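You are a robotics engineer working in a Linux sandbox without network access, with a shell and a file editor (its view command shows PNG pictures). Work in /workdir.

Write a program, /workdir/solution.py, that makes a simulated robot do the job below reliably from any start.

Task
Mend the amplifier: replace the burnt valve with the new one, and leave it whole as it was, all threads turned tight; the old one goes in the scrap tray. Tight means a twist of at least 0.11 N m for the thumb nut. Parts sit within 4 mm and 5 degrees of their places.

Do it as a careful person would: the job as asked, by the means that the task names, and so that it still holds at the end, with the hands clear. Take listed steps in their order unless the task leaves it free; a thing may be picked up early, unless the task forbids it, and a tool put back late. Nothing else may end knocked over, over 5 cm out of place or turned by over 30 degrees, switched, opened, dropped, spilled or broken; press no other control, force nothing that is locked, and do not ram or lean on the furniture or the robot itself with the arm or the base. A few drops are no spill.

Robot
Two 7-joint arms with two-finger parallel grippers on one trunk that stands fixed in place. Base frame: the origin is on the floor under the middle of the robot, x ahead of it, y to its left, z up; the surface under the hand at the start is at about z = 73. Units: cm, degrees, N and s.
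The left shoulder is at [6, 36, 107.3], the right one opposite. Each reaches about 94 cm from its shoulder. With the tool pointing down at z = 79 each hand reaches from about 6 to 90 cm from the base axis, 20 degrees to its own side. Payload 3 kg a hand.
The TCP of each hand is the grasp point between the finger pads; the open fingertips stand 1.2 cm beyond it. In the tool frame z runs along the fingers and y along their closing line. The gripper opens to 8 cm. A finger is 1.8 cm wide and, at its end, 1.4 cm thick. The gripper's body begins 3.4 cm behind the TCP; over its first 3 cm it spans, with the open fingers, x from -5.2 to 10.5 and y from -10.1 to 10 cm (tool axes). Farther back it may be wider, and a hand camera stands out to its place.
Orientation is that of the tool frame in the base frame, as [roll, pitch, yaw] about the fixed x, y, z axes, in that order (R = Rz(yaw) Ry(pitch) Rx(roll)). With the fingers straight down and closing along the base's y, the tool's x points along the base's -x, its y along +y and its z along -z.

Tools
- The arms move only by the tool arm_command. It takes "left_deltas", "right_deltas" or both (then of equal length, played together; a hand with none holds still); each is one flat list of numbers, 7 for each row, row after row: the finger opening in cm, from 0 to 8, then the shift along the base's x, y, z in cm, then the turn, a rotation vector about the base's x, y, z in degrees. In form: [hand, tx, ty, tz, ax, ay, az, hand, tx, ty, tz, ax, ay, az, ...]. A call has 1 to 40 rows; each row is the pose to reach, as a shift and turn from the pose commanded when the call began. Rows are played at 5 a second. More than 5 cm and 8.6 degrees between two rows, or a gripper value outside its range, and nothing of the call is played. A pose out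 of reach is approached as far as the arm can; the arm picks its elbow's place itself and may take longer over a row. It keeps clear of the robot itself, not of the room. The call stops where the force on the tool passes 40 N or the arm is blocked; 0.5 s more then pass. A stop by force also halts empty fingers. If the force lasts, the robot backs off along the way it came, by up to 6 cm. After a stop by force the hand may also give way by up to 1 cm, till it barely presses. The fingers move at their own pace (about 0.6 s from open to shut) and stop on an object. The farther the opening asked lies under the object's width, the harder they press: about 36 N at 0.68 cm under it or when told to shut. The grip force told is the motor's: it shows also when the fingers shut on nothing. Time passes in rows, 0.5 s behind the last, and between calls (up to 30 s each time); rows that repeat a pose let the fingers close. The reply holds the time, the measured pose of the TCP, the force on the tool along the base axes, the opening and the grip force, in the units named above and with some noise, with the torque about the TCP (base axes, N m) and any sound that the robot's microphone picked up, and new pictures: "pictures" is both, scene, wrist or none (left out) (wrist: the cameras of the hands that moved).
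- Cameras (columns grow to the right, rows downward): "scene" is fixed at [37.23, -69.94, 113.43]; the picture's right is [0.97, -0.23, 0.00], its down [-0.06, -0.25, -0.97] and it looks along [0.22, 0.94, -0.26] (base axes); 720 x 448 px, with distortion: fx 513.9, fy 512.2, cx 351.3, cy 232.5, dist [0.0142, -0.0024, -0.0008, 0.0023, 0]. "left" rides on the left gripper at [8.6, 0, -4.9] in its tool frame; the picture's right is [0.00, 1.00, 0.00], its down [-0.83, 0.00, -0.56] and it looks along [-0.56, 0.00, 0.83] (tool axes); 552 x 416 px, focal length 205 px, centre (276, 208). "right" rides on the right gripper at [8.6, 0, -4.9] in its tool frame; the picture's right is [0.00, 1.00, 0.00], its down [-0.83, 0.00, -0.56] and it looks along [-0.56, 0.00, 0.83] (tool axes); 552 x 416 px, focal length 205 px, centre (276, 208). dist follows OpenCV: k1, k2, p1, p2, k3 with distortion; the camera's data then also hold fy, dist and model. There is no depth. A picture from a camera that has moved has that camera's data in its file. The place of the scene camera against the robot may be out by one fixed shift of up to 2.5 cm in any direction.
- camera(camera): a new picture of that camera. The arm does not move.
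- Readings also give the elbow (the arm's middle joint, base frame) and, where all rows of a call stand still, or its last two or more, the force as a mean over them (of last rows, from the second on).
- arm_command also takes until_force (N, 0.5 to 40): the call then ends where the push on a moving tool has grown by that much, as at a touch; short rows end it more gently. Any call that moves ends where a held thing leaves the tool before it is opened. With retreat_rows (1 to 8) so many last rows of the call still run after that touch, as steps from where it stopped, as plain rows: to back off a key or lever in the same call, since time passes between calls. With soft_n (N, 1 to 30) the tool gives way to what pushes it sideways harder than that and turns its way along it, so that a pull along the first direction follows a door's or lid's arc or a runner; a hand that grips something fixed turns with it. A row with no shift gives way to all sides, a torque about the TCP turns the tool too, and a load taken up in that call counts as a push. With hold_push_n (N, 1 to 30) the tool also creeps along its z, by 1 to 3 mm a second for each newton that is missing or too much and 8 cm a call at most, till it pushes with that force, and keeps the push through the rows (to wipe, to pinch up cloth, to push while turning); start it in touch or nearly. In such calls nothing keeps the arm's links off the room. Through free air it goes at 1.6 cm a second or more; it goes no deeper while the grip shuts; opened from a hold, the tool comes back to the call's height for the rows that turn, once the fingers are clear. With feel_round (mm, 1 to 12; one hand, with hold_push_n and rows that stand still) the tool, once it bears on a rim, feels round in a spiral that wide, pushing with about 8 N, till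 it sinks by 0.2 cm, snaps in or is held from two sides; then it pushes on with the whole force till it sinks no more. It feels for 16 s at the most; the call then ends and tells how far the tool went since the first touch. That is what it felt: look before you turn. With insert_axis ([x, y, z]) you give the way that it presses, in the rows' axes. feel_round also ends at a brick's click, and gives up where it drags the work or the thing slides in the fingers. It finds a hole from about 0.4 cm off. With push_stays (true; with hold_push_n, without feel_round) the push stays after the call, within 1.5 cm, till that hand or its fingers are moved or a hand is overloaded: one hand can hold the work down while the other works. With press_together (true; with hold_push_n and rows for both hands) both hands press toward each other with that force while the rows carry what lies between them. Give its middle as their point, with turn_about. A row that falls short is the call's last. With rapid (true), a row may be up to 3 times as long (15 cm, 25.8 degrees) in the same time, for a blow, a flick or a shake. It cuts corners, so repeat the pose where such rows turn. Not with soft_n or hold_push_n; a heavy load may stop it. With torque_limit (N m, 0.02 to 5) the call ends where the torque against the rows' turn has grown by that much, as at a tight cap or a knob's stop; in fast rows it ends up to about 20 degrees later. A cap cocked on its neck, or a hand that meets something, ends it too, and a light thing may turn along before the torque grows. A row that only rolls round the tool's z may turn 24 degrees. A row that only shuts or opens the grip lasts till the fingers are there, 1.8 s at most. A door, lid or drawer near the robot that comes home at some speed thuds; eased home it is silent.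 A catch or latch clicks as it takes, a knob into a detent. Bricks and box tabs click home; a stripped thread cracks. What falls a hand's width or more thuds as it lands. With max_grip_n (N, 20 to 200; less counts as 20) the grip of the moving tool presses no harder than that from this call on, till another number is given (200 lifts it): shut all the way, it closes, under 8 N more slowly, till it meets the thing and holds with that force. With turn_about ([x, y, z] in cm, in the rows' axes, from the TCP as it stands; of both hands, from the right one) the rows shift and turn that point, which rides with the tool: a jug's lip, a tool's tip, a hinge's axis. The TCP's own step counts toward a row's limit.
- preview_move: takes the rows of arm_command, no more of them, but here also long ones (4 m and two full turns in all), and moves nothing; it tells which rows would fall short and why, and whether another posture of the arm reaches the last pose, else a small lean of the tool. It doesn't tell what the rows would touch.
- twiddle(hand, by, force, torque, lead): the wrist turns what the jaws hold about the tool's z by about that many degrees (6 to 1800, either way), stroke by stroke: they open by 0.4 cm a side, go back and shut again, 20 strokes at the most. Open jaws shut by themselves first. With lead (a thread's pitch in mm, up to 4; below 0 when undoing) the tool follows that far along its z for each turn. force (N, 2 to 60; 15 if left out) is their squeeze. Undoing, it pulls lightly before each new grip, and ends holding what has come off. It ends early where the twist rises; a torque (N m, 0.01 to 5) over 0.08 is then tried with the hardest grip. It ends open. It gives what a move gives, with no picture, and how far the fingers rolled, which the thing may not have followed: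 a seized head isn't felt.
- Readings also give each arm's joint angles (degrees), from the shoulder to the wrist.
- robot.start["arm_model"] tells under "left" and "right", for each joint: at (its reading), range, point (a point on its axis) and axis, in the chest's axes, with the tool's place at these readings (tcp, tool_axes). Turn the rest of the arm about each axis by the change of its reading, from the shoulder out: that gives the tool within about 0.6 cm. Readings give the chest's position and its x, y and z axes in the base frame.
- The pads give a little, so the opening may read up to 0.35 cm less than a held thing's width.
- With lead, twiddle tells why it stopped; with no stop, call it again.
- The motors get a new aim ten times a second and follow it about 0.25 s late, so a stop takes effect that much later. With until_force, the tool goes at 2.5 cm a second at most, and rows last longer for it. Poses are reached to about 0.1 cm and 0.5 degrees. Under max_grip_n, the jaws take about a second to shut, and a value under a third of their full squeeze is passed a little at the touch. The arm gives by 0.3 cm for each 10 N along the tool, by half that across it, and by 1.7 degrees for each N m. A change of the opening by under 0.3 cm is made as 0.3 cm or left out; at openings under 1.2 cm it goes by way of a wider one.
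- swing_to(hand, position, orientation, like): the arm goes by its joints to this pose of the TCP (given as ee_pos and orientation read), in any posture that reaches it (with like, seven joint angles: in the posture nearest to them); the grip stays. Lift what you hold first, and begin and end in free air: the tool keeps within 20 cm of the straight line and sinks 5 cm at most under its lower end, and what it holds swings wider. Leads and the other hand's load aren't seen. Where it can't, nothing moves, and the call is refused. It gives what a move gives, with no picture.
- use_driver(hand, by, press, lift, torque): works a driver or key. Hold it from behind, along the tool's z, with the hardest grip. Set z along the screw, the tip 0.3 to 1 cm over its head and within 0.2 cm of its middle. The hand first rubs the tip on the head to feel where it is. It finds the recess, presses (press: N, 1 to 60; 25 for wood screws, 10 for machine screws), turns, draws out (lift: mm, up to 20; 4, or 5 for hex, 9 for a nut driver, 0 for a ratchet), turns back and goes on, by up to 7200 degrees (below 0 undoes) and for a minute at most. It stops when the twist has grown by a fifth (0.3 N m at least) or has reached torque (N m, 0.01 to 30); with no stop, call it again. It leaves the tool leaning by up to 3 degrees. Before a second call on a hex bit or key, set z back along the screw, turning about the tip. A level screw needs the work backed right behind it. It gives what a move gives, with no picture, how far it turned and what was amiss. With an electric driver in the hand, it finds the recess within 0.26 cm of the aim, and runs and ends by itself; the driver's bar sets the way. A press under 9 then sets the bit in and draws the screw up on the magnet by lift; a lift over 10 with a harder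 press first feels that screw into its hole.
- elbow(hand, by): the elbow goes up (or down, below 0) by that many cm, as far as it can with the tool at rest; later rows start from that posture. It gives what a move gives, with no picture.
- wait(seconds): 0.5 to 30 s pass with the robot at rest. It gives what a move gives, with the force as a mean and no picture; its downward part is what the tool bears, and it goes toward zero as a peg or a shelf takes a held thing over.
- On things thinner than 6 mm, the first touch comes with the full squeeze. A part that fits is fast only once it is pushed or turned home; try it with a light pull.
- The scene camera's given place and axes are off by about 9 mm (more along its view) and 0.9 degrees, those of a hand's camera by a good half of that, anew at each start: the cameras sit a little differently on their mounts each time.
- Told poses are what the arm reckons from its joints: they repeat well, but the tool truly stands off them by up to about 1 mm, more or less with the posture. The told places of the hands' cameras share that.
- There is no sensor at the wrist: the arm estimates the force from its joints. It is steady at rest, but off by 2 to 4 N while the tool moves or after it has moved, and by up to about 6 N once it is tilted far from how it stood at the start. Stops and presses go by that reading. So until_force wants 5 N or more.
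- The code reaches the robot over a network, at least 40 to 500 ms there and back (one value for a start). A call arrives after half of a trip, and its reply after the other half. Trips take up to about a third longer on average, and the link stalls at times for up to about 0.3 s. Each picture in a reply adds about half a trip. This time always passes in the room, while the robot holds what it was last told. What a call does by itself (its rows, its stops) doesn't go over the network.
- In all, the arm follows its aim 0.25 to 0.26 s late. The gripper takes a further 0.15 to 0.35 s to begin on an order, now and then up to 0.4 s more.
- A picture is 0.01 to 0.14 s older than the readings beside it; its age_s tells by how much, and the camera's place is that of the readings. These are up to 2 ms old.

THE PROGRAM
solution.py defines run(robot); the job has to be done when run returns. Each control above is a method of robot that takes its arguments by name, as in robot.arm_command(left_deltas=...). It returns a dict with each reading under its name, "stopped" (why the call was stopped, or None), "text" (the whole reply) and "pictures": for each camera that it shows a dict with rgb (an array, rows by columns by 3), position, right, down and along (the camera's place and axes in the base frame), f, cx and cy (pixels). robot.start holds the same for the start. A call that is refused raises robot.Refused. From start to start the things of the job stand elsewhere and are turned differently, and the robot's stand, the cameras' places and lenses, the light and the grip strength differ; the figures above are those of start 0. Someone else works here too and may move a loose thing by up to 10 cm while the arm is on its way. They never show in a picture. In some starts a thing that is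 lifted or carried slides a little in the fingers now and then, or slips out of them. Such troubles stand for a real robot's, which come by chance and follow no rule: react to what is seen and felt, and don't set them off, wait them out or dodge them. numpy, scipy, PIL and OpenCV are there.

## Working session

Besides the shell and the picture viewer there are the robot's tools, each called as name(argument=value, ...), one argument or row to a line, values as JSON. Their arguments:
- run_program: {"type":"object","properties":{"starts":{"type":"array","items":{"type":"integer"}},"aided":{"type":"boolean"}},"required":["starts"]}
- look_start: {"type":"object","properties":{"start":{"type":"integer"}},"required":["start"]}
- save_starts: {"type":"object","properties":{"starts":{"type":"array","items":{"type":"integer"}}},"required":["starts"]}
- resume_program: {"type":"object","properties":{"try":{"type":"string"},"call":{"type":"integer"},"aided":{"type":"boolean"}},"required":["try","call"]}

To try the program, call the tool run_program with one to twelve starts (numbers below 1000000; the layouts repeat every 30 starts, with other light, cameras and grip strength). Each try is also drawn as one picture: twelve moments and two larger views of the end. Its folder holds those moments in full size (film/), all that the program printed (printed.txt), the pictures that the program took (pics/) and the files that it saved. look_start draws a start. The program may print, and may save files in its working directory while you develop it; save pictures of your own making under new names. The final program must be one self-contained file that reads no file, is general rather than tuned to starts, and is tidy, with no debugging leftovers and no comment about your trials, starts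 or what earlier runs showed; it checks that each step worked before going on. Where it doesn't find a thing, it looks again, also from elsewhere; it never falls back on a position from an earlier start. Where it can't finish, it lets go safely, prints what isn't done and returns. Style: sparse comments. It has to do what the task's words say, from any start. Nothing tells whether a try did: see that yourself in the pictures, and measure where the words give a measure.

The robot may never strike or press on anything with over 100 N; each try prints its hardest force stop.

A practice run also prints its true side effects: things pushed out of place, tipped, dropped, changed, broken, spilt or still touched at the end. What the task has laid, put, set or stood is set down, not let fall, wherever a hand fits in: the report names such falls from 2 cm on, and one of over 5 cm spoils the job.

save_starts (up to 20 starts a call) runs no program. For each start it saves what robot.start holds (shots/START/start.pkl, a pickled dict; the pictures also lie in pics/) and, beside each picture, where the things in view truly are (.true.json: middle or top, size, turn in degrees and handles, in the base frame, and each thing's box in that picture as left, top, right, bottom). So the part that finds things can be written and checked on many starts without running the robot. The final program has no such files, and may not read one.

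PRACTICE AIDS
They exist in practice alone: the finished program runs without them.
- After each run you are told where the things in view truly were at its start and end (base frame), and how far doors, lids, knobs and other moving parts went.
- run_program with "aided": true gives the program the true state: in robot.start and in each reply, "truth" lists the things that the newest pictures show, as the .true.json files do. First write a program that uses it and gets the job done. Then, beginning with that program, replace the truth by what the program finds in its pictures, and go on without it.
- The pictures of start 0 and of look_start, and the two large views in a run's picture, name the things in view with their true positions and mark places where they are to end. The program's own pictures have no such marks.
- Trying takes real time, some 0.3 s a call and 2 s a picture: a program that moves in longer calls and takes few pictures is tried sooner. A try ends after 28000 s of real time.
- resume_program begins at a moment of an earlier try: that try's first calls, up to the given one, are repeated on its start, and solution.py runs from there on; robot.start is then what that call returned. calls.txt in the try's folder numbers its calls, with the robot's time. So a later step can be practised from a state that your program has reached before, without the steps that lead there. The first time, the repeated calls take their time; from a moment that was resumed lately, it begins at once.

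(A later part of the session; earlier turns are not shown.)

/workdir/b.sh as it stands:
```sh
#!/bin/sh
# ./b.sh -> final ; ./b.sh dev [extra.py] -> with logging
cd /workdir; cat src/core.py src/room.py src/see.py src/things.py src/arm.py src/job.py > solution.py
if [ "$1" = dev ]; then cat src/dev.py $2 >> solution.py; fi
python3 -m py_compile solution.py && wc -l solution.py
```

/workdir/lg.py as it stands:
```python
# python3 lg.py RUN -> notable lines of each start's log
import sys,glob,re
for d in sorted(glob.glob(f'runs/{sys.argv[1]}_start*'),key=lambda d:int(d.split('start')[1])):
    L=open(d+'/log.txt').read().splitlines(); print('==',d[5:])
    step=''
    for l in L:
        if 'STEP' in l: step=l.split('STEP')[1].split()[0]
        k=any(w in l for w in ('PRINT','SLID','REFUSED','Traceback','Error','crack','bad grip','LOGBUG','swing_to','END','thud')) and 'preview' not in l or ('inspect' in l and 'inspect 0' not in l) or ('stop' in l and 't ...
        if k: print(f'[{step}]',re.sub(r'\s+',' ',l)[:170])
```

resume_program(
  try="030_start28",
  call=213,
  aided=true,
)

```text
start 28: the program ran to its end; ended at 783 s after 121 calls; force stops 0; side effects: none; picture: runs/039_start28/film.png
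truly, at the start (base frame, cm): valve cage middle [58.6, 9.0, 85.5], turned -90.0 degrees; valve middle [58.6, 10.2, 83.3], turned -90.0 degrees; valve middle [42.2, -9.2, 74.5], turned 144.0 degrees; thumb nut middle [55.8, 17.8, 89.5], turned -90.0 degrees; thumb nut middle [61.4, 17.8, 89.5], turned -90.0 degrees; thumb nut middle [55.8, 0.2, 89.5], turned -90.0 degrees; thumb nut middle [61.4, 0.2, 89.5], turned -90.0 degrees; burnt valve middle [58.6, 4.4, 83.3], turned -90.0 degrees; scrap top [68.3, -14.0, 73.4], turned -90.0 degrees; valve amp middle [61.1, 9.0, 81.4], turned -90.0 degrees; valve holder middle [55.3, -12.5, 73.9], turned -90.0 degrees; scrap tray middle [68.3, -14.0, 74.6], turned -90.0 degrees; covered pickup middle [56.8, -27.3, 74.2], turned -94.0 degrees
truly, at the end (base frame, cm): valve damper middle [58.6, 7.3, 87.3], turned -90.0 degrees; valve cage middle [57.7, 38.1, 79.3], turned -90.0 degrees; valve middle [58.6, 10.2, 83.3], turned -90.0 degrees; valve middle [39.9, -10.4, 74.5], turned 145.0 degrees; thumb nut middle [41.9, 31.4, 73.6], turned -75.0 degrees; thumb nut middle [47.6, 35.3, 73.6], turned -87.0 degrees; thumb nut middle [43.4, -16.4, 73.6], turned -84.0 degrees; thumb nut middle [47.6, -9.6, 73.6], turned -93.0 degrees; burnt valve middle [58.6, 4.4, 83.3], turned -90.0 degrees; scrap top [68.3, -14.0, 73.4], turned -90.0 degrees; valve holder middle [55.3, -12.5, 73.9], turned -90.0 degrees; covered pickup middle [56.8, -27.3, 74.2], turned -94.0 degrees; scrap tray middle [68.3, -14.0, 74.6], turned -90.0 degrees; valve amp middle [61.1, 9.0, 81.4], turned -90.0 degrees; open-coil pickup middle [56.8, -34.5, 74.2], turned -87.0 degrees; saddle box middle [52.1, 55.0, 73.8], turned -94.0 degrees
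truly, parts that move: brown parts box right side turns from 90 (shut) to 0 (open) degrees: 0 at the start, 0 to 0 on the way, 0 at the end; brown parts box right front ear turns from 90 (shut) to 0 (open) degrees: -0 at the start, -0 to -0 on the way, -0 at the end
566 Setback: the valve damper lay where no hand could grasp it
```

```bash
cd /workdir; for r in runs/039_*; do echo == $r; cut -c1-180 $r/log.txt | grep "drag\|PRINT\|find\|grip\|END"; done; ./b.sh dev
```

```text
== runs/039_start28
   553 c224   #4 find left DAMPER [46.79, 0.62, 74.5] yaw -76.0 share 1.00 | err [-0.01, 0.02] z 73.7 yaw -76.0 tilt 0
   566 c228   dragged valve damper [46.84, -7.45, 75.71] [46.79, -7.38, 74.5]
   566 c228 PRINT Setback: the valve damper lay where no hand could grasp it
   579 c236   #6 find left DAMPER [46.79, -7.48, 74.5] yaw -76.1 share 0.97 | err [-0.01, 0.02] z 73.7 yaw -76.0 tilt 0
   597 c248   grip left valve damper 3.97 36.1 [47.75, -11.23, 74.41] ([4.0, 0.0, 1.4], 'z', [0.0, 0.0, -1.0], 'turn', 0)
   620 c258   #10 find left DAMPER [41.65, 40.94, 74.5] yaw -90.1 share 1.00 | err [0.05, 0.04] z 73.7 yaw -90.0 tilt 0
   633 c267   grip left valve damper 3.94 36.5 [41.57, 40.97, 74.44] handy
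   660 c282   #15 find right ANY_NUT [47.45, -13.54, 73.8] yaw 0.0 share 1.00 | err [-0.15, -0.04] z 73.6 yaw -93.0 tilt 0
   685 c294   dragged thumb nut [47.6, -9.37, 75.53] [47.65, -9.44, 73.88]
   697 c300   #18 find right ANY_NUT [47.53, -9.72, 73.8] yaw 0.0 share 1.00 | err [-0.07, -0.12] z 73.6 yaw -93.0 tilt 0
   702 c303   #19 find left ANY_NUT [47.56, 31.24, 73.8] yaw 0.0 share 1.00 | err [0.06, -0.16] z 73.6 yaw -87.0 tilt 0
   732 c315   dragged thumb nut [47.69, 35.38, 75.56] [47.61, 35.39, 73.88]
   742 c321   #22 find left ANY_NUT [47.39, 35.36, 73.8] yaw 0.0 share 1.00 | err [-0.21, 0.06] z 73.6 yaw -87.0 tilt 0
   748 c324   #23 find right VALVE [39.19, -8.09, 74.55] yaw 232.9 share 0.70 | err [-0.01, -0.19] z 74.6 yaw 143.0 tilt 92
   770 c328   dragged new valve [41.31, -11.45, 77.2] [41.19, -11.55, 74.55]
   782 c334   #24 find right VALVE [39.99, -10.5, 74.55] yaw 233.1 share 0.71 | err [0.09, -0.1] z 74.5 yaw 145.0 tilt 92
   782 c334 END cpu 21
1735 solution.py
```

run_program(
  starts=[31,32,33,34,35,36,37,38,39,40,41,42],
  aided=true,
)

```text
start 31: the program ran to its end; ended at 1300 s after 568 calls; force stops 0; side effects: none; picture: runs/040_start31/film.png
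truly, at the start (base frame, cm): valve cage middle [63.6, 19.0, 85.5], turned -90.0 degrees; valve middle [63.6, 20.2, 83.3], turned -90.0 degrees; valve middle [47.7, -4.8, 74.6], turned 177.0 degrees; thumb nut middle [60.8, 27.8, 89.5], turned -90.0 degrees; thumb nut middle [66.4, 27.8, 89.5], turned -90.0 degrees; thumb nut middle [60.8, 10.2, 89.5], turned -90.0 degrees; thumb nut middle [66.4, 10.2, 89.5], turned -90.0 degrees; burnt valve middle [63.6, 14.4, 83.3], turned -90.0 degrees; scrap top [73.3, -4.0, 73.4], turned -90.0 degrees; covered pickup middle [61.8, -17.3, 74.2], turned -94.0 degrees; valve holder middle [60.3, -2.5, 73.9], turned -90.0 degrees; open-coil pickup middle [61.8, -24.5, 74.2], turned -87.0 degrees
truly, at the end (base frame, cm): valve cage middle [63.5, 19.0, 85.5], turned -90.0 degrees; valve middle [63.5, 20.2, 83.3], turned -90.0 degrees; thumb nut middle [60.7, 27.8, 89.5], turned -104.0 degrees; thumb nut middle [66.3, 27.8, 89.5], turned -106.0 degrees; thumb nut middle [66.4, 10.2, 89.5], turned -107.0 degrees; burnt valve middle [73.6, -3.9, 74.9], turned 0.0 degrees; scrap top [73.3, -4.0, 73.4], turned -90.0 degrees; guitar body middle [70.7, -53.0, 77.0], turned -90.0 degrees; open-coil pickup middle [61.8, -24.5, 74.2], turned -87.0 degrees
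truly, parts that move: brown parts box right side turns from 90 (shut) to 0 (open) degrees: 0 at the start, 0 to 0 on the way, 0 at the end; brown parts box right back ear turns from 90 (shut) to 0 (open) degrees: 0 at the start, 0 to 0 on the way, 0 at the end; brown parts box right lid wing turns from 90 (shut) to 0 (open) degrees: 0 at the start, 0 to 0 on the way, 0 at the end
1018 Setback: the thumb nut is no longer where it was seen
1300 The amplifier is mended.

start 32: the program ran to its end; ended at 1456 s after 732 calls; force stops 1, the hardest at 40 N; side effects: none; picture: runs/040_start32/film.png
truly, at the start (base frame, cm): valve cage middle [58.6, 9.0, 85.5], turned -90.0 degrees; valve middle [58.6, 10.2, 83.3], turned -90.0 degrees; valve middle [44.1, -7.9, 74.5], turned 129.0 degrees; thumb nut middle [55.8, 17.8, 89.5], turned -90.0 degrees; thumb nut middle [61.4, 17.8, 89.5], turned -90.0 degrees; thumb nut middle [55.8, 0.2, 89.5], turned -90.0 degrees; thumb nut middle [61.4, 0.2, 89.5], turned -90.0 degrees; burnt valve middle [58.6, 4.4, 83.3], turned -90.0 degrees; scrap top [68.3, -14.0, 73.4], turned -90.0 degrees; covered pickup middle [56.8, -27.3, 74.2], turned -94.0 degrees; valve holder middle [55.3, -12.5, 73.9], turned -90.0 degrees; scrap tray middle [68.3, -14.0, 74.6], turned -90.0 degrees; open-coil pickup middle [56.8, -34.5, 74.2], turned -87.0 degrees; tailpiece middle [71.3, -28.0, 73.7], turned -93.0 degrees; guitar bridge middle [70.8, -34.5, 73.6], turned -86.0 degrees; valve amp middle [61.1, 9.0, 81.4], turned -90.0 degrees
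truly, at the end (base frame, cm): valve cage middle [58.4, 9.0, 85.5], turned -91.0 degrees; valve middle [58.4, 10.2, 83.3], turned -90.0 degrees; valve middle [58.4, 4.4, 83.3], turned -171.0 degrees; thumb nut middle [55.7, 17.8, 89.5], turned -104.0 degrees; thumb nut middle [61.3, 17.8, 89.5], turned -112.0 degrees; thumb nut middle [55.5, 0.2, 89.5], turned -110.0 degrees; thumb nut middle [47.6, -13.5, 73.6], turned -98.0 degrees; burnt valve middle [68.7, -13.7, 74.9], turned 1.0 degrees; scrap top [68.3, -14.0, 73.4], turned -89.0 degrees; saddle box middle [52.1, 55.0, 73.8], turned -94.0 degrees; open-coil pickup middle [56.8, -34.5, 74.2], turned -87.0 degrees; jack box middle [59.7, 54.8, 73.9], turned -87.0 degrees; pick tin middle [52.3, 64.5, 73.8], turned -85.0 degrees; covered pickup middle [56.8, -27.3, 74.2], turned -94.0 degrees; guitar body middle [65.7, -63.0, 77.0], turned -90.0 degrees; pin box middle [59.9, 64.2, 73.8], turned -96.0 degrees
truly, parts that move: brown parts box right side turns from 90 (shut) to 0 (open) degrees: 0 at the start, 0 to 0 on the way, 0 at the end; brown parts box right front ear turns from 90 (shut) to 0 (open) degrees: -0 at the start, -0 to -0 on the way, -0 at the end
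805 Setback: a thumb nut did not find its stud
1234 Setback: a thumb nut is not on its stud
1261 Setback: the thumb nut slipped out of the fingers
1287 Setback: the thumb nut slipped out of the fingers
1313 Setback: the thumb nut slipped out of the fingers
1342 Setback: the thumb nut slipped out of the fingers
1367 Setback: the thumb nut slipped out of the fingers
1392 Setback: the thumb nut slipped out of the fingers
1419 Setback: the thumb nut slipped out of the fingers
1446 Setback: the thumb nut slipped out of the fingers
1456 Not done: turn a thumb nut tight; turn a thumb nut tight

start 33: the program ran to its end; ended at 1401 s after 560 calls; force stops 0; side effects: none; picture: runs/040_start33/film.png
truly, at the start (base frame, cm): valve cage middle [58.6, 9.0, 85.5], turned -90.0 degrees; valve middle [58.6, 10.2, 83.3], turned -90.0 degrees; valve middle [38.2, -0.2, 74.5], turned 176.0 degrees; thumb nut middle [55.8, 17.8, 89.5], turned -90.0 degrees; thumb nut middle [61.4, 17.8, 89.5], turned -90.0 degrees; thumb nut middle [55.8, 0.2, 89.5], turned -90.0 degrees; thumb nut middle [61.4, 0.2, 89.5], turned -90.0 degrees; burnt valve middle [58.6, 4.4, 83.3], turned -90.0 degrees; scrap top [68.3, -14.0, 73.4], turned -90.0 degrees; covered pickup middle [56.8, -27.3, 74.2], turned -94.0 degrees; open-coil pickup middle [56.8, -34.5, 74.2], turned -87.0 degrees; scrap tray middle [68.3, -14.0, 74.6], turned -90.0 degrees; tailpiece middle [71.3, -28.0, 73.7], turned -93.0 degrees; valve holder middle [55.3, -12.5, 73.9], turned -90.0 degrees; guitar bridge middle [70.8, -34.5, 73.6], turned -86.0 degrees; valve amp middle [61.1, 9.0, 81.4], turned -90.0 degrees
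truly, at the end (base frame, cm): valve cage middle [58.5, 9.0, 85.5], turned -89.0 degrees; valve middle [58.5, 10.2, 83.3], turned -90.0 degrees; valve middle [58.5, 4.4, 83.3], turned 172.0 degrees; thumb nut middle [55.7, 17.8, 89.5], turned -108.0 degrees; thumb nut middle [61.3, 17.8, 89.5], turned -110.0 degrees; thumb nut middle [55.7, 0.2, 89.5], turned -107.0 degrees; thumb nut middle [61.3, 0.2, 89.5], turned -108.0 degrees; burnt valve middle [68.7, -13.9, 74.9], turned 0.0 degrees; scrap top [68.3, -14.0, 73.4], turned -90.0 degrees; saddle box middle [52.1, 55.0, 73.8], turned -94.0 degrees; open-coil pickup middle [56.8, -34.5, 74.2], turned -87.0 degrees; jack box middle [59.7, 54.8, 73.9], turned -87.0 degrees; pick tin middle [52.3, 64.5, 73.8], turned -85.0 degrees; covered pickup middle [56.8, -27.3, 74.2], turned -94.0 degrees; guitar body middle [65.7, -63.0, 77.0], turned -90.0 degrees; pin box middle [59.9, 64.2, 73.8], turned -96.0 degrees
truly, parts that move: brown parts box right side turns from 90 (shut) to 0 (open) degrees: 0 at the start, 0 to 0 on the way, 0 at the end; brown parts box right back ear turns from 90 (shut) to 0 (open) degrees: 0 at the start, 0 to 0 on the way, 0 at the end; brown parts box right front ear turns from 90 (shut) to 0 (open) degrees: -0 at the start, -0 to -0 on the way, -0 at the end
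1401 The amplifier is mended.

start 34: the program ran to its end; ended at 1412 s after 540 calls; force stops 0; side effects: none; picture: runs/040_start34/film.png
truly, at the start (base frame, cm): valve cage middle [58.6, 9.0, 85.5], turned -90.0 degrees; valve middle [58.6, 10.2, 83.3], turned -90.0 degrees; valve middle [38.7, -13.5, 74.6], turned -3.0 degrees; thumb nut middle [55.8, 17.8, 89.5], turned -90.0 degrees; thumb nut middle [61.4, 17.8, 89.5], turned -90.0 degrees; thumb nut middle [55.8, 0.2, 89.5], turned -90.0 degrees; thumb nut middle [61.4, 0.2, 89.5], turned -90.0 degrees; burnt valve middle [58.6, 4.4, 83.3], turned -90.0 degrees; scrap top [68.3, -14.0, 73.4], turned -90.0 degrees; covered pickup middle [56.8, -27.3, 74.2], turned -94.0 degrees; open-coil pickup middle [56.8, -34.5, 74.2], turned -87.0 degrees; valve holder middle [55.3, -12.5, 73.9], turned -90.0 degrees; scrap tray middle [68.3, -14.0, 74.6], turned -90.0 degrees; tailpiece middle [71.3, -28.0, 73.7], turned -93.0 degrees; guitar bridge middle [70.8, -34.5, 73.6], turned -86.0 degrees; valve amp middle [61.1, 9.0, 81.4], turned -90.0 degrees
truly, at the end (base frame, cm): valve cage middle [58.6, 9.0, 85.5], turned -90.0 degrees; valve middle [58.6, 10.2, 83.3], turned -90.0 degrees; valve middle [58.6, 4.4, 83.3], turned 180.0 degrees; thumb nut middle [55.8, 17.8, 89.5], turned -110.0 degrees; thumb nut middle [61.4, 17.8, 89.5], turned -114.0 degrees; thumb nut middle [55.8, 0.2, 89.5], turned -115.0 degrees; thumb nut middle [61.4, 0.2, 89.5], turned -113.0 degrees; burnt valve middle [68.5, -13.9, 74.9], turned 3.0 degrees; scrap top [68.5, -14.0, 73.4], turned -90.0 degrees; open-coil pickup middle [56.8, -34.5, 74.2], turned -87.0 degrees; covered pickup middle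 [56.8, -27.3, 74.2], turned -94.0 degrees; guitar body middle [65.7, -63.0, 77.0], turned -90.0 degrees; guitar bridge middle [70.8, -34.5, 73.6], turned -86.0 degrees
truly, parts that move: brown parts box right side turns from 90 (shut) to 0 (open) degrees: 0 at the start, 0 to 0 on the way, 0 at the end; brown parts box right back ear turns from 90 (shut) to 0 (open) degrees: 0 at the start, 0 to 0 on the way, 0 at the end
1412 The amplifier is mended.

start 35: the program ran to its end; ended at 1370 s after 605 calls; force stops 0; side effects: none; picture: runs/040_start35/film.png
truly, at the start (base frame, cm): valve cage middle [58.6, 9.0, 85.5], turned -90.0 degrees; valve middle [58.6, 10.2, 83.3], turned -90.0 degrees; valve middle [47.3, -0.7, 74.5], turned 107.0 degrees; thumb nut middle [55.8, 17.8, 89.5], turned -90.0 degrees; thumb nut middle [61.4, 17.8, 89.5], turned -90.0 degrees; thumb nut middle [55.8, 0.2, 89.5], turned -90.0 degrees; thumb nut middle [61.4, 0.2, 89.5], turned -90.0 degrees; burnt valve middle [58.6, 4.4, 83.3], turned -90.0 degrees; scrap top [68.3, -14.0, 73.4], turned -90.0 degrees; valve amp middle [61.1, 9.0, 81.4], turned -90.0 degrees
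truly, at the end (base frame, cm): valve cage middle [58.6, 9.1, 85.5], turned -90.0 degrees; valve middle [58.6, 10.2, 83.3], turned -90.0 degrees; valve middle [58.6, 4.4, 83.3], turned 172.0 degrees; thumb nut middle [55.8, 17.8, 89.5], turned -115.0 degrees; thumb nut middle [61.4, 17.8, 89.5], turned -107.0 degrees; thumb nut middle [55.8, 0.2, 89.5], turned -105.0 degrees; thumb nut middle [61.4, 0.2, 89.5], turned -103.0 degrees; burnt valve middle [68.3, -13.7, 74.9], turned 2.0 degrees; scrap top [68.4, -14.0, 73.4], turned -90.0 degrees; saddle box middle [52.1, 55.0, 73.8], turned -94.0 degrees; open-coil pickup middle [56.8, -34.5, 74.2], turned -87.0 degrees; jack box middle [59.7, 54.8, 73.9], turned -87.0 degrees; pick tin middle [52.3, 64.5, 73.8], turned -85.0 degrees; covered pickup middle [56.8, -27.3, 74.2], turned -94.0 degrees; guitar body middle [65.7, -63.0, 77.0], turned -90.0 degrees; pin box middle [59.9, 64.2, 73.8], turned -96.0 degrees
truly, parts that move: brown parts box right side turns from 90 (shut) to 0 (open) degrees: 0 at the start, 0 to 0 on the way, 0 at the end; brown parts box right back ear turns from 90 (shut) to 0 (open) degrees: 0 at the start, 0 to 0 on the way, 0 at the end; brown parts box right front ear turns from 90 (shut) to 0 (open) degrees: -0 at the start, -0 to -0 on the way, -0 at the end
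679 Setback: the valve damper slipped out of the fingers
696 Setback: the valve damper is no longer where it was seen
717 Setback: the valve damper is no longer where it was seen
741 Setback: the valve damper lay where no hand could grasp it
1370 The amplifier is mended.

start 36: the program ran to its end; ended at 1406 s after 563 calls; force stops 0; side effects: none; picture: runs/040_start36/film.png
truly, at the start (base frame, cm): valve cage middle [58.6, 19.0, 85.5], turned -90.0 degrees; valve middle [58.6, 20.2, 83.3], turned -90.0 degrees; valve middle [42.1, 7.0, 74.5], turned 56.0 degrees; thumb nut middle [55.8, 27.8, 89.5], turned -90.0 degrees; thumb nut middle [61.4, 27.8, 89.5], turned -90.0 degrees; thumb nut middle [55.8, 10.2, 89.5], turned -90.0 degrees; thumb nut middle [61.4, 10.2, 89.5], turned -90.0 degrees; burnt valve middle [58.6, 14.4, 83.3], turned -90.0 degrees; scrap top [68.3, -4.0, 73.4], turned -90.0 degrees; valve amp middle [61.1, 19.0, 81.4], turned -90.0 degrees; covered pickup middle [56.8, -17.3, 74.2], turned -94.0 degrees; valve holder middle [55.3, -2.5, 73.9], turned -90.0 degrees
truly, at the end (base frame, cm): valve cage middle [58.6, 19.1, 85.5], turned -90.0 degrees; thumb nut middle [55.7, 27.8, 89.5], turned -108.0 degrees; thumb nut middle [61.3, 27.8, 89.5], turned -103.0 degrees; thumb nut middle [61.4, 10.2, 89.5], turned -98.0 degrees; burnt valve middle [68.4, -3.9, 75.0], turned -5.0 degrees; scrap top [68.1, -4.1, 73.4], turned -90.0 degrees; guitar body middle [65.7, -53.0, 77.0], turned -90.0 degrees; saddle box middle [52.1, 65.0, 73.8], turned -94.0 degrees; jack box middle [59.7, 64.8, 73.9], turned -87.0 degrees; open-coil pickup middle [56.8, -24.5, 74.2], turned -87.0 degrees; valve amp middle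 [61.1, 19.0, 81.4], turned -90.0 degrees
truly, parts that move: brown parts box right side turns from 90 (shut) to 0 (open) degrees: 0 at the start, 0 to 0 on the way, 0 at the end; brown parts box right back ear turns from 90 (shut) to 0 (open) degrees: 0 at the start, 0 to 0 on the way, 0 at the end; brown parts box right lid wing turns from 90 (shut) to 0 (open) degrees: 0 at the start, 0 to 0 on the way, 0 at the end; brown parts box right front ear turns from 90 (shut) to 0 (open) degrees: -0 at the start, -0 to -0 on the way, -0 at the end
1406 The amplifier is mended.

start 37: the program ran to its end; ended at 1318 s after 589 calls; force stops 0; side effects: none; picture: runs/040_start37/film.png
truly, at the start (base frame, cm): valve cage middle [58.6, 9.0, 85.5], turned -90.0 degrees; valve middle [58.6, 10.2, 83.3], turned -90.0 degrees; valve middle [43.3, -17.5, 74.6], turned -167.0 degrees; thumb nut middle [55.8, 17.8, 89.5], turned -90.0 degrees; thumb nut middle [61.4, 17.8, 89.5], turned -90.0 degrees; thumb nut middle [55.8, 0.2, 89.5], turned -90.0 degrees; thumb nut middle [61.4, 0.2, 89.5], turned -90.0 degrees; burnt valve middle [58.6, 4.4, 83.3], turned -90.0 degrees; scrap top [68.3, -14.0, 73.4], turned -90.0 degrees; valve amp middle [61.1, 9.0, 81.4], turned -90.0 degrees; valve holder middle [55.3, -12.5, 73.9], turned -90.0 degrees; covered pickup middle [56.8, -27.3, 74.2], turned -94.0 degrees
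truly, at the end (base frame, cm): valve cage middle [58.6, 9.1, 85.5], turned -90.0 degrees; valve middle [58.5, 10.2, 83.3], turned -90.0 degrees; valve middle [58.5, 4.4, 83.3], turned -156.0 degrees; thumb nut middle [55.8, 17.8, 89.5], turned -107.0 degrees; thumb nut middle [61.4, 17.8, 89.5], turned -108.0 degrees; thumb nut middle [55.7, 0.2, 89.5], turned -104.0 degrees; thumb nut middle [61.3, 0.2, 89.5], turned -109.0 degrees; burnt valve middle [68.1, -13.8, 74.9], turned 0.0 degrees; scrap top [68.3, -14.0, 73.4], turned -90.0 degrees; open-coil pickup middle [56.8, -34.5, 74.2], turned -87.0 degrees; covered pickup middle [56.8, -27.3, 74.2], turned -94.0 degrees; guitar body middle [65.7, -63.0, 77.0], turned -90.0 degrees; guitar bridge middle [70.8, -34.5, 73.6], turned -86.0 degrees
truly, parts that move: brown parts box right side turns from 90 (shut) to 0 (open) degrees: 0 at the start, 0 to 0 on the way, 0 at the end; brown parts box right back ear turns from 90 (shut) to 0 (open) degrees: 0 at the start, 0 to 0 on the way, 0 at the end
1318 The amplifier is mended.

start 38: the program ran to its end; ended at 1359 s after 550 calls; force stops 0; side effects: none; picture: runs/040_start38/film.png
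truly, at the start (base frame, cm): valve cage middle [58.6, 4.0, 85.5], turned -90.0 degrees; valve middle [45.0, -7.4, 74.5], turned 120.0 degrees; thumb nut middle [55.8, 12.8, 89.5], turned -90.0 degrees; thumb nut middle [61.4, 12.8, 89.5], turned -90.0 degrees; thumb nut middle [55.8, -4.8, 89.5], turned -90.0 degrees; thumb nut middle [61.4, -4.8, 89.5], turned -90.0 degrees; burnt valve middle [58.6, -0.6, 83.3], turned -90.0 degrees; scrap top [68.3, -19.0, 73.4], turned -90.0 degrees; covered pickup middle [56.8, -32.3, 74.2], turned -94.0 degrees; valve holder middle [55.3, -17.5, 73.9], turned -90.0 degrees; scrap tray middle [68.3, -19.0, 74.6], turned -90.0 degrees; open-coil pickup middle [56.8, -39.5, 74.2], turned -87.0 degrees; tailpiece middle [71.3, -33.0, 73.7], turned -93.0 degrees; guitar bridge middle [70.8, -39.5, 73.6], turned -86.0 degrees; valve amp middle [61.1, 4.0, 81.4], turned -90.0 degrees; leaflet middle [88.3, -5.5, 86.3], turned -79.0 degrees
truly, at the end (base frame, cm): valve cage middle [58.6, 4.0, 85.5], turned -90.0 degrees; valve middle [58.6, 5.2, 83.3], turned -90.0 degrees; valve middle [58.6, -0.6, 83.3], turned 172.0 degrees; thumb nut middle [55.8, 12.8, 89.5], turned -114.0 degrees; thumb nut middle [61.4, 12.8, 89.5], turned -116.0 degrees; thumb nut middle [55.8, -4.8, 89.5], turned -103.0 degrees; thumb nut middle [61.4, -4.8, 89.5], turned -104.0 degrees; burnt valve middle [68.5, -18.9, 74.9], turned -1.0 degrees; scrap top [68.3, -19.0, 73.4], turned -90.0 degrees; saddle box middle [52.1, 50.0, 73.8], turned -94.0 degrees; open-coil pickup middle [56.8, -39.5, 74.2], turned -87.0 degrees; jack box middle [59.7, 49.8, 73.9], turned -87.0 degrees; covered pickup middle [56.8, -32.3, 74.2], turned -94.0 degrees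; guitar body middle [65.7, -68.0, 77.0], turned -90.0 degrees; guitar bridge middle [70.8, -39.5, 73.6], turned -86.0 degrees
truly, parts that move: brown parts box right side turns from 90 (shut) to 0 (open) degrees: 0 at the start, 0 to 0 on the way, 0 at the end; brown parts box right back ear turns from 90 (shut) to 0 (open) degrees: 0 at the start, 0 to 0 on the way, 0 at the end; brown parts box right front ear turns from 90 (shut) to 0 (open) degrees: -0 at the start, -0 to -0 on the way, -0 at the end; brown parts box right lid wing turns from 90 (shut) to 0 (open) degrees: 0 at the start, 0 to 0 on the way, 0 at the end
1359 The amplifier is mended.

start 39: the program ran to its end; ended at 1363 s after 566 calls; force stops 0; side effects: none; picture: runs/040_start39/film.png
truly, at the start (base frame, cm): valve cage middle [58.6, 4.0, 85.5], turned -90.0 degrees; valve middle [58.6, 5.2, 83.3], turned -90.0 degrees; valve middle [43.1, -15.4, 74.6], turned 127.0 degrees; thumb nut middle [55.8, 12.8, 89.5], turned -90.0 degrees; thumb nut middle [61.4, 12.8, 89.5], turned -90.0 degrees; thumb nut middle [55.8, -4.8, 89.5], turned -90.0 degrees; thumb nut middle [61.4, -4.8, 89.5], turned -90.0 degrees; burnt valve middle [58.6, -0.6, 83.3], turned -90.0 degrees; scrap top [68.3, -19.0, 73.4], turned -90.0 degrees; valve holder middle [55.3, -17.5, 73.9], turned -90.0 degrees; covered pickup middle [56.8, -32.3, 74.2], turned -94.0 degrees; scrap tray middle [68.3, -19.0, 74.6], turned -90.0 degrees
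truly, at the end (base frame, cm): valve cage middle [58.5, 3.9, 85.5], turned -90.0 degrees; valve middle [58.6, 5.2, 83.3], turned -90.0 degrees; valve middle [58.6, -0.6, 83.3], turned -152.0 degrees; thumb nut middle [55.8, 12.8, 89.5], turned -114.0 degrees; thumb nut middle [61.4, 12.8, 89.5], turned -116.0 degrees; thumb nut middle [55.8, -4.8, 89.5], turned -131.0 degrees; thumb nut middle [61.4, -4.8, 89.5], turned -109.0 degrees; burnt valve middle [68.6, -18.9, 74.9], turned 0.0 degrees; scrap top [68.3, -19.0, 73.4], turned -90.0 degrees; open-coil pickup middle [56.8, -39.5, 74.2], turned -87.0 degrees; covered pickup middle [56.8, -32.3, 74.2], turned -94.0 degrees; guitar body middle [65.7, -68.0, 77.0], turned -90.0 degrees; guitar bridge middle [70.8, -39.5, 73.6], turned -86.0 degrees
truly, parts that move: brown parts box right side turns from 90 (shut) to 0 (open) degrees: 0 at the start, 0 to 0 on the way, 0 at the end; brown parts box right back ear turns from 90 (shut) to 0 (open) degrees: 0 at the start, 0 to 0 on the way, 0 at the end; brown parts box right front ear turns from 90 (shut) to 0 (open) degrees: -0 at the start, -0 to -0 on the way, -0 at the end; brown parts box right lid wing turns from 90 (shut) to 0 (open) degrees: 0 at the start, 0 to 0 on the way, 0 at the end
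440 Setback: the thumb nut slipped out of the fingers
1363 The amplifier is mended.

start 40: the program ran to its end; ended at 1484 s after 568 calls; force stops 0; side effects: none; picture: runs/040_start40/film.png
truly, at the start (base frame, cm): valve cage middle [68.6, -1.0, 85.5], turned -90.0 degrees; valve middle [68.6, 0.2, 83.3], turned -90.0 degrees; valve middle [58.6, -19.1, 74.5], turned -177.0 degrees; thumb nut middle [65.8, 7.8, 89.5], turned -90.0 degrees; thumb nut middle [71.4, 7.8, 89.5], turned -90.0 degrees; thumb nut middle [65.8, -9.8, 89.5], turned -90.0 degrees; thumb nut middle [71.4, -9.8, 89.5], turned -90.0 degrees; burnt valve middle [68.6, -5.6, 83.3], turned -90.0 degrees; scrap top [78.3, -24.0, 73.4], turned -90.0 degrees; saddle box middle [62.1, 45.0, 73.8], turned -94.0 degrees; jack box middle [69.7, 44.8, 73.9], turned -87.0 degrees; covered pickup middle [66.8, -37.3, 74.2], turned -94.0 degrees; valve holder middle [65.3, -22.5, 73.9], turned -90.0 degrees; open-coil pickup middle [66.8, -44.5, 74.2], turned -87.0 degrees; valve amp middle [71.2, -1.0, 81.4], turned -90.0 degrees
truly, at the end (base frame, cm): valve cage middle [68.7, -1.0, 85.5], turned -90.0 degrees; valve middle [68.6, 0.2, 83.3], turned -90.0 degrees; valve middle [68.6, -5.6, 83.3], turned -171.0 degrees; thumb nut middle [65.8, 7.8, 89.5], turned -102.0 degrees; thumb nut middle [71.4, 7.8, 89.5], turned -116.0 degrees; thumb nut middle [65.8, -9.8, 89.5], turned -84.0 degrees; thumb nut middle [71.4, -9.8, 89.5], turned -81.0 degrees; burnt valve middle [78.5, -23.9, 74.9], turned -2.0 degrees; scrap top [78.3, -24.0, 73.4], turned -90.0 degrees; open-coil pickup middle [66.8, -44.5, 74.2], turned -87.0 degrees; covered pickup middle [66.8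, -37.3, 74.2], turned -94.0 degrees
truly, parts that move: brown parts box right side turns from 90 (shut) to 0 (open) degrees: 0 at the start, 0 to 0 on the way, 0 at the end; brown parts box right back ear turns from 90 (shut) to 0 (open) degrees: 0 at the start, 0 to 0 on the way, 0 at the end; brown parts box right front ear turns from 90 (shut) to 0 (open) degrees: -0 at the start, -0 to -0 on the way, -0 at the end; brown parts box right lid wing turns from 90 (shut) to 0 (open) degrees: 0 at the start, 0 to 0 on the way, 0 at the end
1484 The amplifier is mended.

start 41: the program ran to its end; ended at 1432 s after 639 calls; force stops 0; side effects: none; picture: runs/040_start41/film.png
truly, at the start (base frame, cm): valve cage middle [58.6, 9.0, 85.5], turned -90.0 degrees; valve middle [58.6, 10.2, 83.3], turned -90.0 degrees; valve middle [45.5, -11.3, 74.5], turned -154.0 degrees; thumb nut middle [55.8, 17.8, 89.5], turned -90.0 degrees; thumb nut middle [61.4, 17.8, 89.5], turned -90.0 degrees; thumb nut middle [55.8, 0.2, 89.5], turned -90.0 degrees; thumb nut middle [61.4, 0.2, 89.5], turned -90.0 degrees; burnt valve middle [58.6, 4.4, 83.3], turned -90.0 degrees; scrap top [68.3, -14.0, 73.4], turned -90.0 degrees; valve holder middle [55.3, -12.5, 73.9], turned -90.0 degrees; valve amp middle [61.2, 9.0, 81.4], turned -90.0 degrees; covered pickup middle [56.8, -27.3, 74.2], turned -94.0 degrees; scrap tray middle [68.3, -14.0, 74.6], turned -90.0 degrees; open-coil pickup middle [56.8, -34.5, 74.2], turned -87.0 degrees; tailpiece middle [71.3, -28.0, 73.7], turned -93.0 degrees
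truly, at the end (base frame, cm): valve cage middle [58.7, 9.0, 85.5], turned -90.0 degrees; valve middle [58.6, 10.2, 83.3], turned -90.0 degrees; valve middle [58.6, 4.4, 83.3], turned -171.0 degrees; thumb nut middle [55.8, 17.8, 89.5], turned -130.0 degrees; thumb nut middle [61.4, 17.8, 89.5], turned -120.0 degrees; thumb nut middle [55.7, 0.2, 89.5], turned -123.0 degrees; thumb nut middle [61.3, 0.2, 89.5], turned -115.0 degrees; burnt valve middle [68.6, -13.9, 74.9], turned 0.0 degrees; scrap top [68.3, -14.1, 73.4], turned -90.0 degrees; saddle box middle [52.1, 55.0, 73.8], turned -94.0 degrees; open-coil pickup middle [56.8, -34.5, 74.2], turned -87.0 degrees; jack box middle [59.7, 54.8, 73.9], turned -87.0 degrees; pick tin middle [52.3, 64.5, 73.8], turned -85.0 degrees; covered pickup middle [56.8, -27.3, 74.2], turned -94.0 degrees; guitar body middle [65.7, -63.0, 77.0], turned -90.0 degrees; pin box middle [59.9, 64.2, 73.8], turned -96.0 degrees
truly, parts that move: brown parts box right side turns from 90 (shut) to 0 (open) degrees: 0 at the start, 0 to 0 on the way, 0 at the end; brown parts box right front ear turns from 90 (shut) to 0 (open) degrees: -0 at the start, -0 to -0 on the way, -0 at the end
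595 Setback: the new valve is no longer where it was seen
764 Setback: the valve cage is no longer where it was seen
848 Setback: a thumb nut has slid in the fingers
1432 The amplifier is mended.

start 42: the program ran to its end; ended at 1364 s after 582 calls; force stops 0; side effects: none; picture: runs/040_start42/film.png
truly, at the start (base frame, cm): valve cage middle [58.6, 9.0, 85.5], turned -90.0 degrees; valve middle [58.6, 10.2, 83.3], turned -90.0 degrees; valve middle [42.4, 9.7, 74.5], turned -147.0 degrees; thumb nut middle [55.8, 17.8, 89.5], turned -90.0 degrees; thumb nut middle [61.4, 17.8, 89.5], turned -90.0 degrees; thumb nut middle [55.8, 0.2, 89.5], turned -90.0 degrees; thumb nut middle [61.4, 0.2, 89.5], turned -90.0 degrees; burnt valve middle [58.6, 4.4, 83.3], turned -90.0 degrees; scrap top [68.3, -14.0, 73.4], turned -90.0 degrees; covered pickup middle [56.8, -27.3, 74.2], turned -94.0 degrees; tailpiece middle [71.3, -28.0, 73.7], turned -93.0 degrees; scrap tray middle [68.3, -14.0, 74.6], turned -90.0 degrees; open-coil pickup middle [56.8, -34.5, 74.2], turned -87.0 degrees; guitar bridge middle [70.8, -34.5, 73.6], turned -86.0 degrees; valve holder middle [55.3, -12.5, 73.9], turned -90.0 degrees; valve amp middle [61.1, 9.0, 81.4], turned -90.0 degrees
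truly, at the end (base frame, cm): valve cage middle [58.6, 9.0, 85.5], turned -90.0 degrees; valve middle [58.5, 4.4, 83.3], turned -171.0 degrees; thumb nut middle [55.7, 17.8, 89.5], turned -109.0 degrees; thumb nut middle [61.3, 17.8, 89.5], turned -116.0 degrees; thumb nut middle [61.3, 0.2, 89.5], turned -104.0 degrees; burnt valve middle [68.2, -13.9, 74.9], turned 0.0 degrees; scrap top [68.3, -14.0, 73.4], turned -90.0 degrees; saddle box middle [52.1, 55.0, 73.8], turned -94.0 degrees; open-coil pickup middle [56.8, -34.5, 74.2], turned -87.0 degrees; jack box middle [59.7, 54.8, 73.9], turned -87.0 degrees; pick tin middle [52.3, 64.5, 73.8], turned -85.0 degrees; covered pickup middle [56.8, -27.3, 74.2], turned -94.0 degrees; guitar body middle [65.7, -63.0, 77.0], turned -90.0 degrees; pin box middle [59.9, 64.2, 73.8], turned -96.0 degrees; guitar bridge middle [70.8, -34.5, 73.6], turned -86.0 degrees; brown parts box right side middle [44.9, 73.9, 73.1], turned to 0.0 degrees (shut 90.0, open 0.0)
truly, parts that move: brown parts box right side turns from 90 (shut) to 0 (open) degrees: 0 at the start, 0 to 0 on the way, 0 at the end; brown parts box right back ear turns from 90 (shut) to 0 (open) degrees: 0 at the start, 0 to 0 on the way, 0 at the end; brown parts box right front ear turns from 90 (shut) to 0 (open) degrees: -0 at the start, -0 to -0 on the way, -0 at the end
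724 Setback: the valve damper is no longer where it was seen
1364 The amplifier is mended.
```

```bash
cd /workdir; python3 lg.py 040
```

```text
== 040_start31
[14]  1018 c458 PRINT Setback: the thumb nut is no longer where it was seen
[16]  1300 c568 PRINT The amplifier is mended.
[16]  1300 c568 END cpu 14
== 040_start32
[3]  233 c96 stop right [42.12, -15.01, 74.42] the force on the tool passed its limit at 40 N (the readings are from 
[10]  710 c326 #53 hold SLID pose [-0.04, 0.02, 0.24] 0.4 now ([-0.04, 0.02, 0.24], 0.4) | true [0.01, -0.06, 1.0] tilt 0
[12]  805 c387 PRINT Setback: a thumb nut did not find its stud
[14]  1234 c553 PRINT Setback: a thumb nut is not on its stud
[14]  1261 c578 PRINT Setback: the thumb nut slipped out of the fingers
[14]  1287 c599 PRINT Setback: the thumb nut slipped out of the fingers
[14]  1313 c619 PRINT Setback: the thumb nut slipped out of the fingers
[14]  1342 c644 PRINT Setback: the thumb nut slipped out of the fingers
[14]  1367 c664 PRINT Setback: the thumb nut slipped out of the fingers
[14]  1392 c684 PRINT Setback: the thumb nut slipped out of the fingers
[14]  1419 c706 PRINT Setback: the thumb nut slipped out of the fingers
[14]  1446 c727 PRINT Setback: the thumb nut slipped out of the fingers
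[15]  1456 c732 PRINT Not done: turn a thumb nut tight; turn a thumb nut tight
[15]  1456 c732 END cpu 25
== 040_start33
[16]  1401 c560 PRINT The amplifier is mended.
[16]  1401 c560 END cpu 14
== 040_start34
[16]  1412 c540 PRINT The amplifier is mended.
[16]  1412 c540 END cpu 13
== 040_start35
[10]  679 c302 PRINT Setback: the valve damper slipped out of the fingers
[10]  696 c314 PRINT Setback: the valve damper is no longer where it was seen
[10]  717 c331 PRINT Setback: the valve damper is no longer where it was seen
[10]  741 c343 PRINT Setback: the valve damper lay where no hand could grasp it
[10]  774 c364 #64 hold SLID pose [0.01, 0.02, -0.34] 0.5 now ([0.01, 0.02, -0.34], 0.5) | true [0.01, 0.04, 0.44] tilt 0
[16]  1370 c605 PRINT The amplifier is mended.
[16]  1370 c605 END cpu 15
== 040_start36
[16]  1406 c563 PRINT The amplifier is mended.
[16]  1406 c563 END cpu 14
== 040_start37
[16]  1318 c589 PRINT The amplifier is mended.
[16]  1318 c589 END cpu 15
== 040_start38
[16]  1359 c550 PRINT The amplifier is mended.
[16]  1359 c550 END cpu 13
== 040_start39
[5]  440 c160 PRINT Setback: the thumb nut slipped out of the fingers
[16]  1363 c566 PRINT The amplifier is mended.
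[16]  1363 c566 END cpu 14
== 040_start40
[16]  1484 c568 PRINT The amplifier is mended.
[16]  1484 c568 END cpu 14
== 040_start41
[9]  595 c261 PRINT Setback: the new valve is no longer where it was seen
[11]  764 c364 PRINT Setback: the valve cage is no longer where it was seen
[12]  848 c421 #78 hold SLID pose [0.11, 0.0, 0.45] 1.0 now ([0.11, 0.0, 0.45], 1.0) | true [0.08, 0.01, 0.7] tilt 0
[12]  848 c421 PRINT Setback: a thumb nut has slid in the fingers
[16]  1432 c639 PRINT The amplifier is mended.
[16]  1432 c639 END cpu 17
== 040_start42
[10]  724 c323 PRINT Setback: the valve damper is no longer where it was seen
[16]  1364 c582 PRINT The amplifier is mended.
[16]  1364 c582 END cpu 14
```

```bash
cd /workdir && wc -l src/*.py && ls runs | tail -30
```

```text
   205 src/aided.py
   198 src/arm.py
   117 src/core.py
   118 src/dev.py
   682 src/job.py
    58 src/room.py
   197 src/see.py
   365 src/things.py
  1940 total
030_start19
030_start23
030_start24
030_start25
030_start26
030_start27
030_start28
030_start29
030_start3
031_start23
032_start24
033_start4
034_start4
035_start4
036_start27
037_start5
038_start28
039_start28
040_start31
040_start32
040_start33
040_start34
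040_start35
040_start36
040_start37
040_start38
040_start39
040_start40
040_start41
040_start42
```

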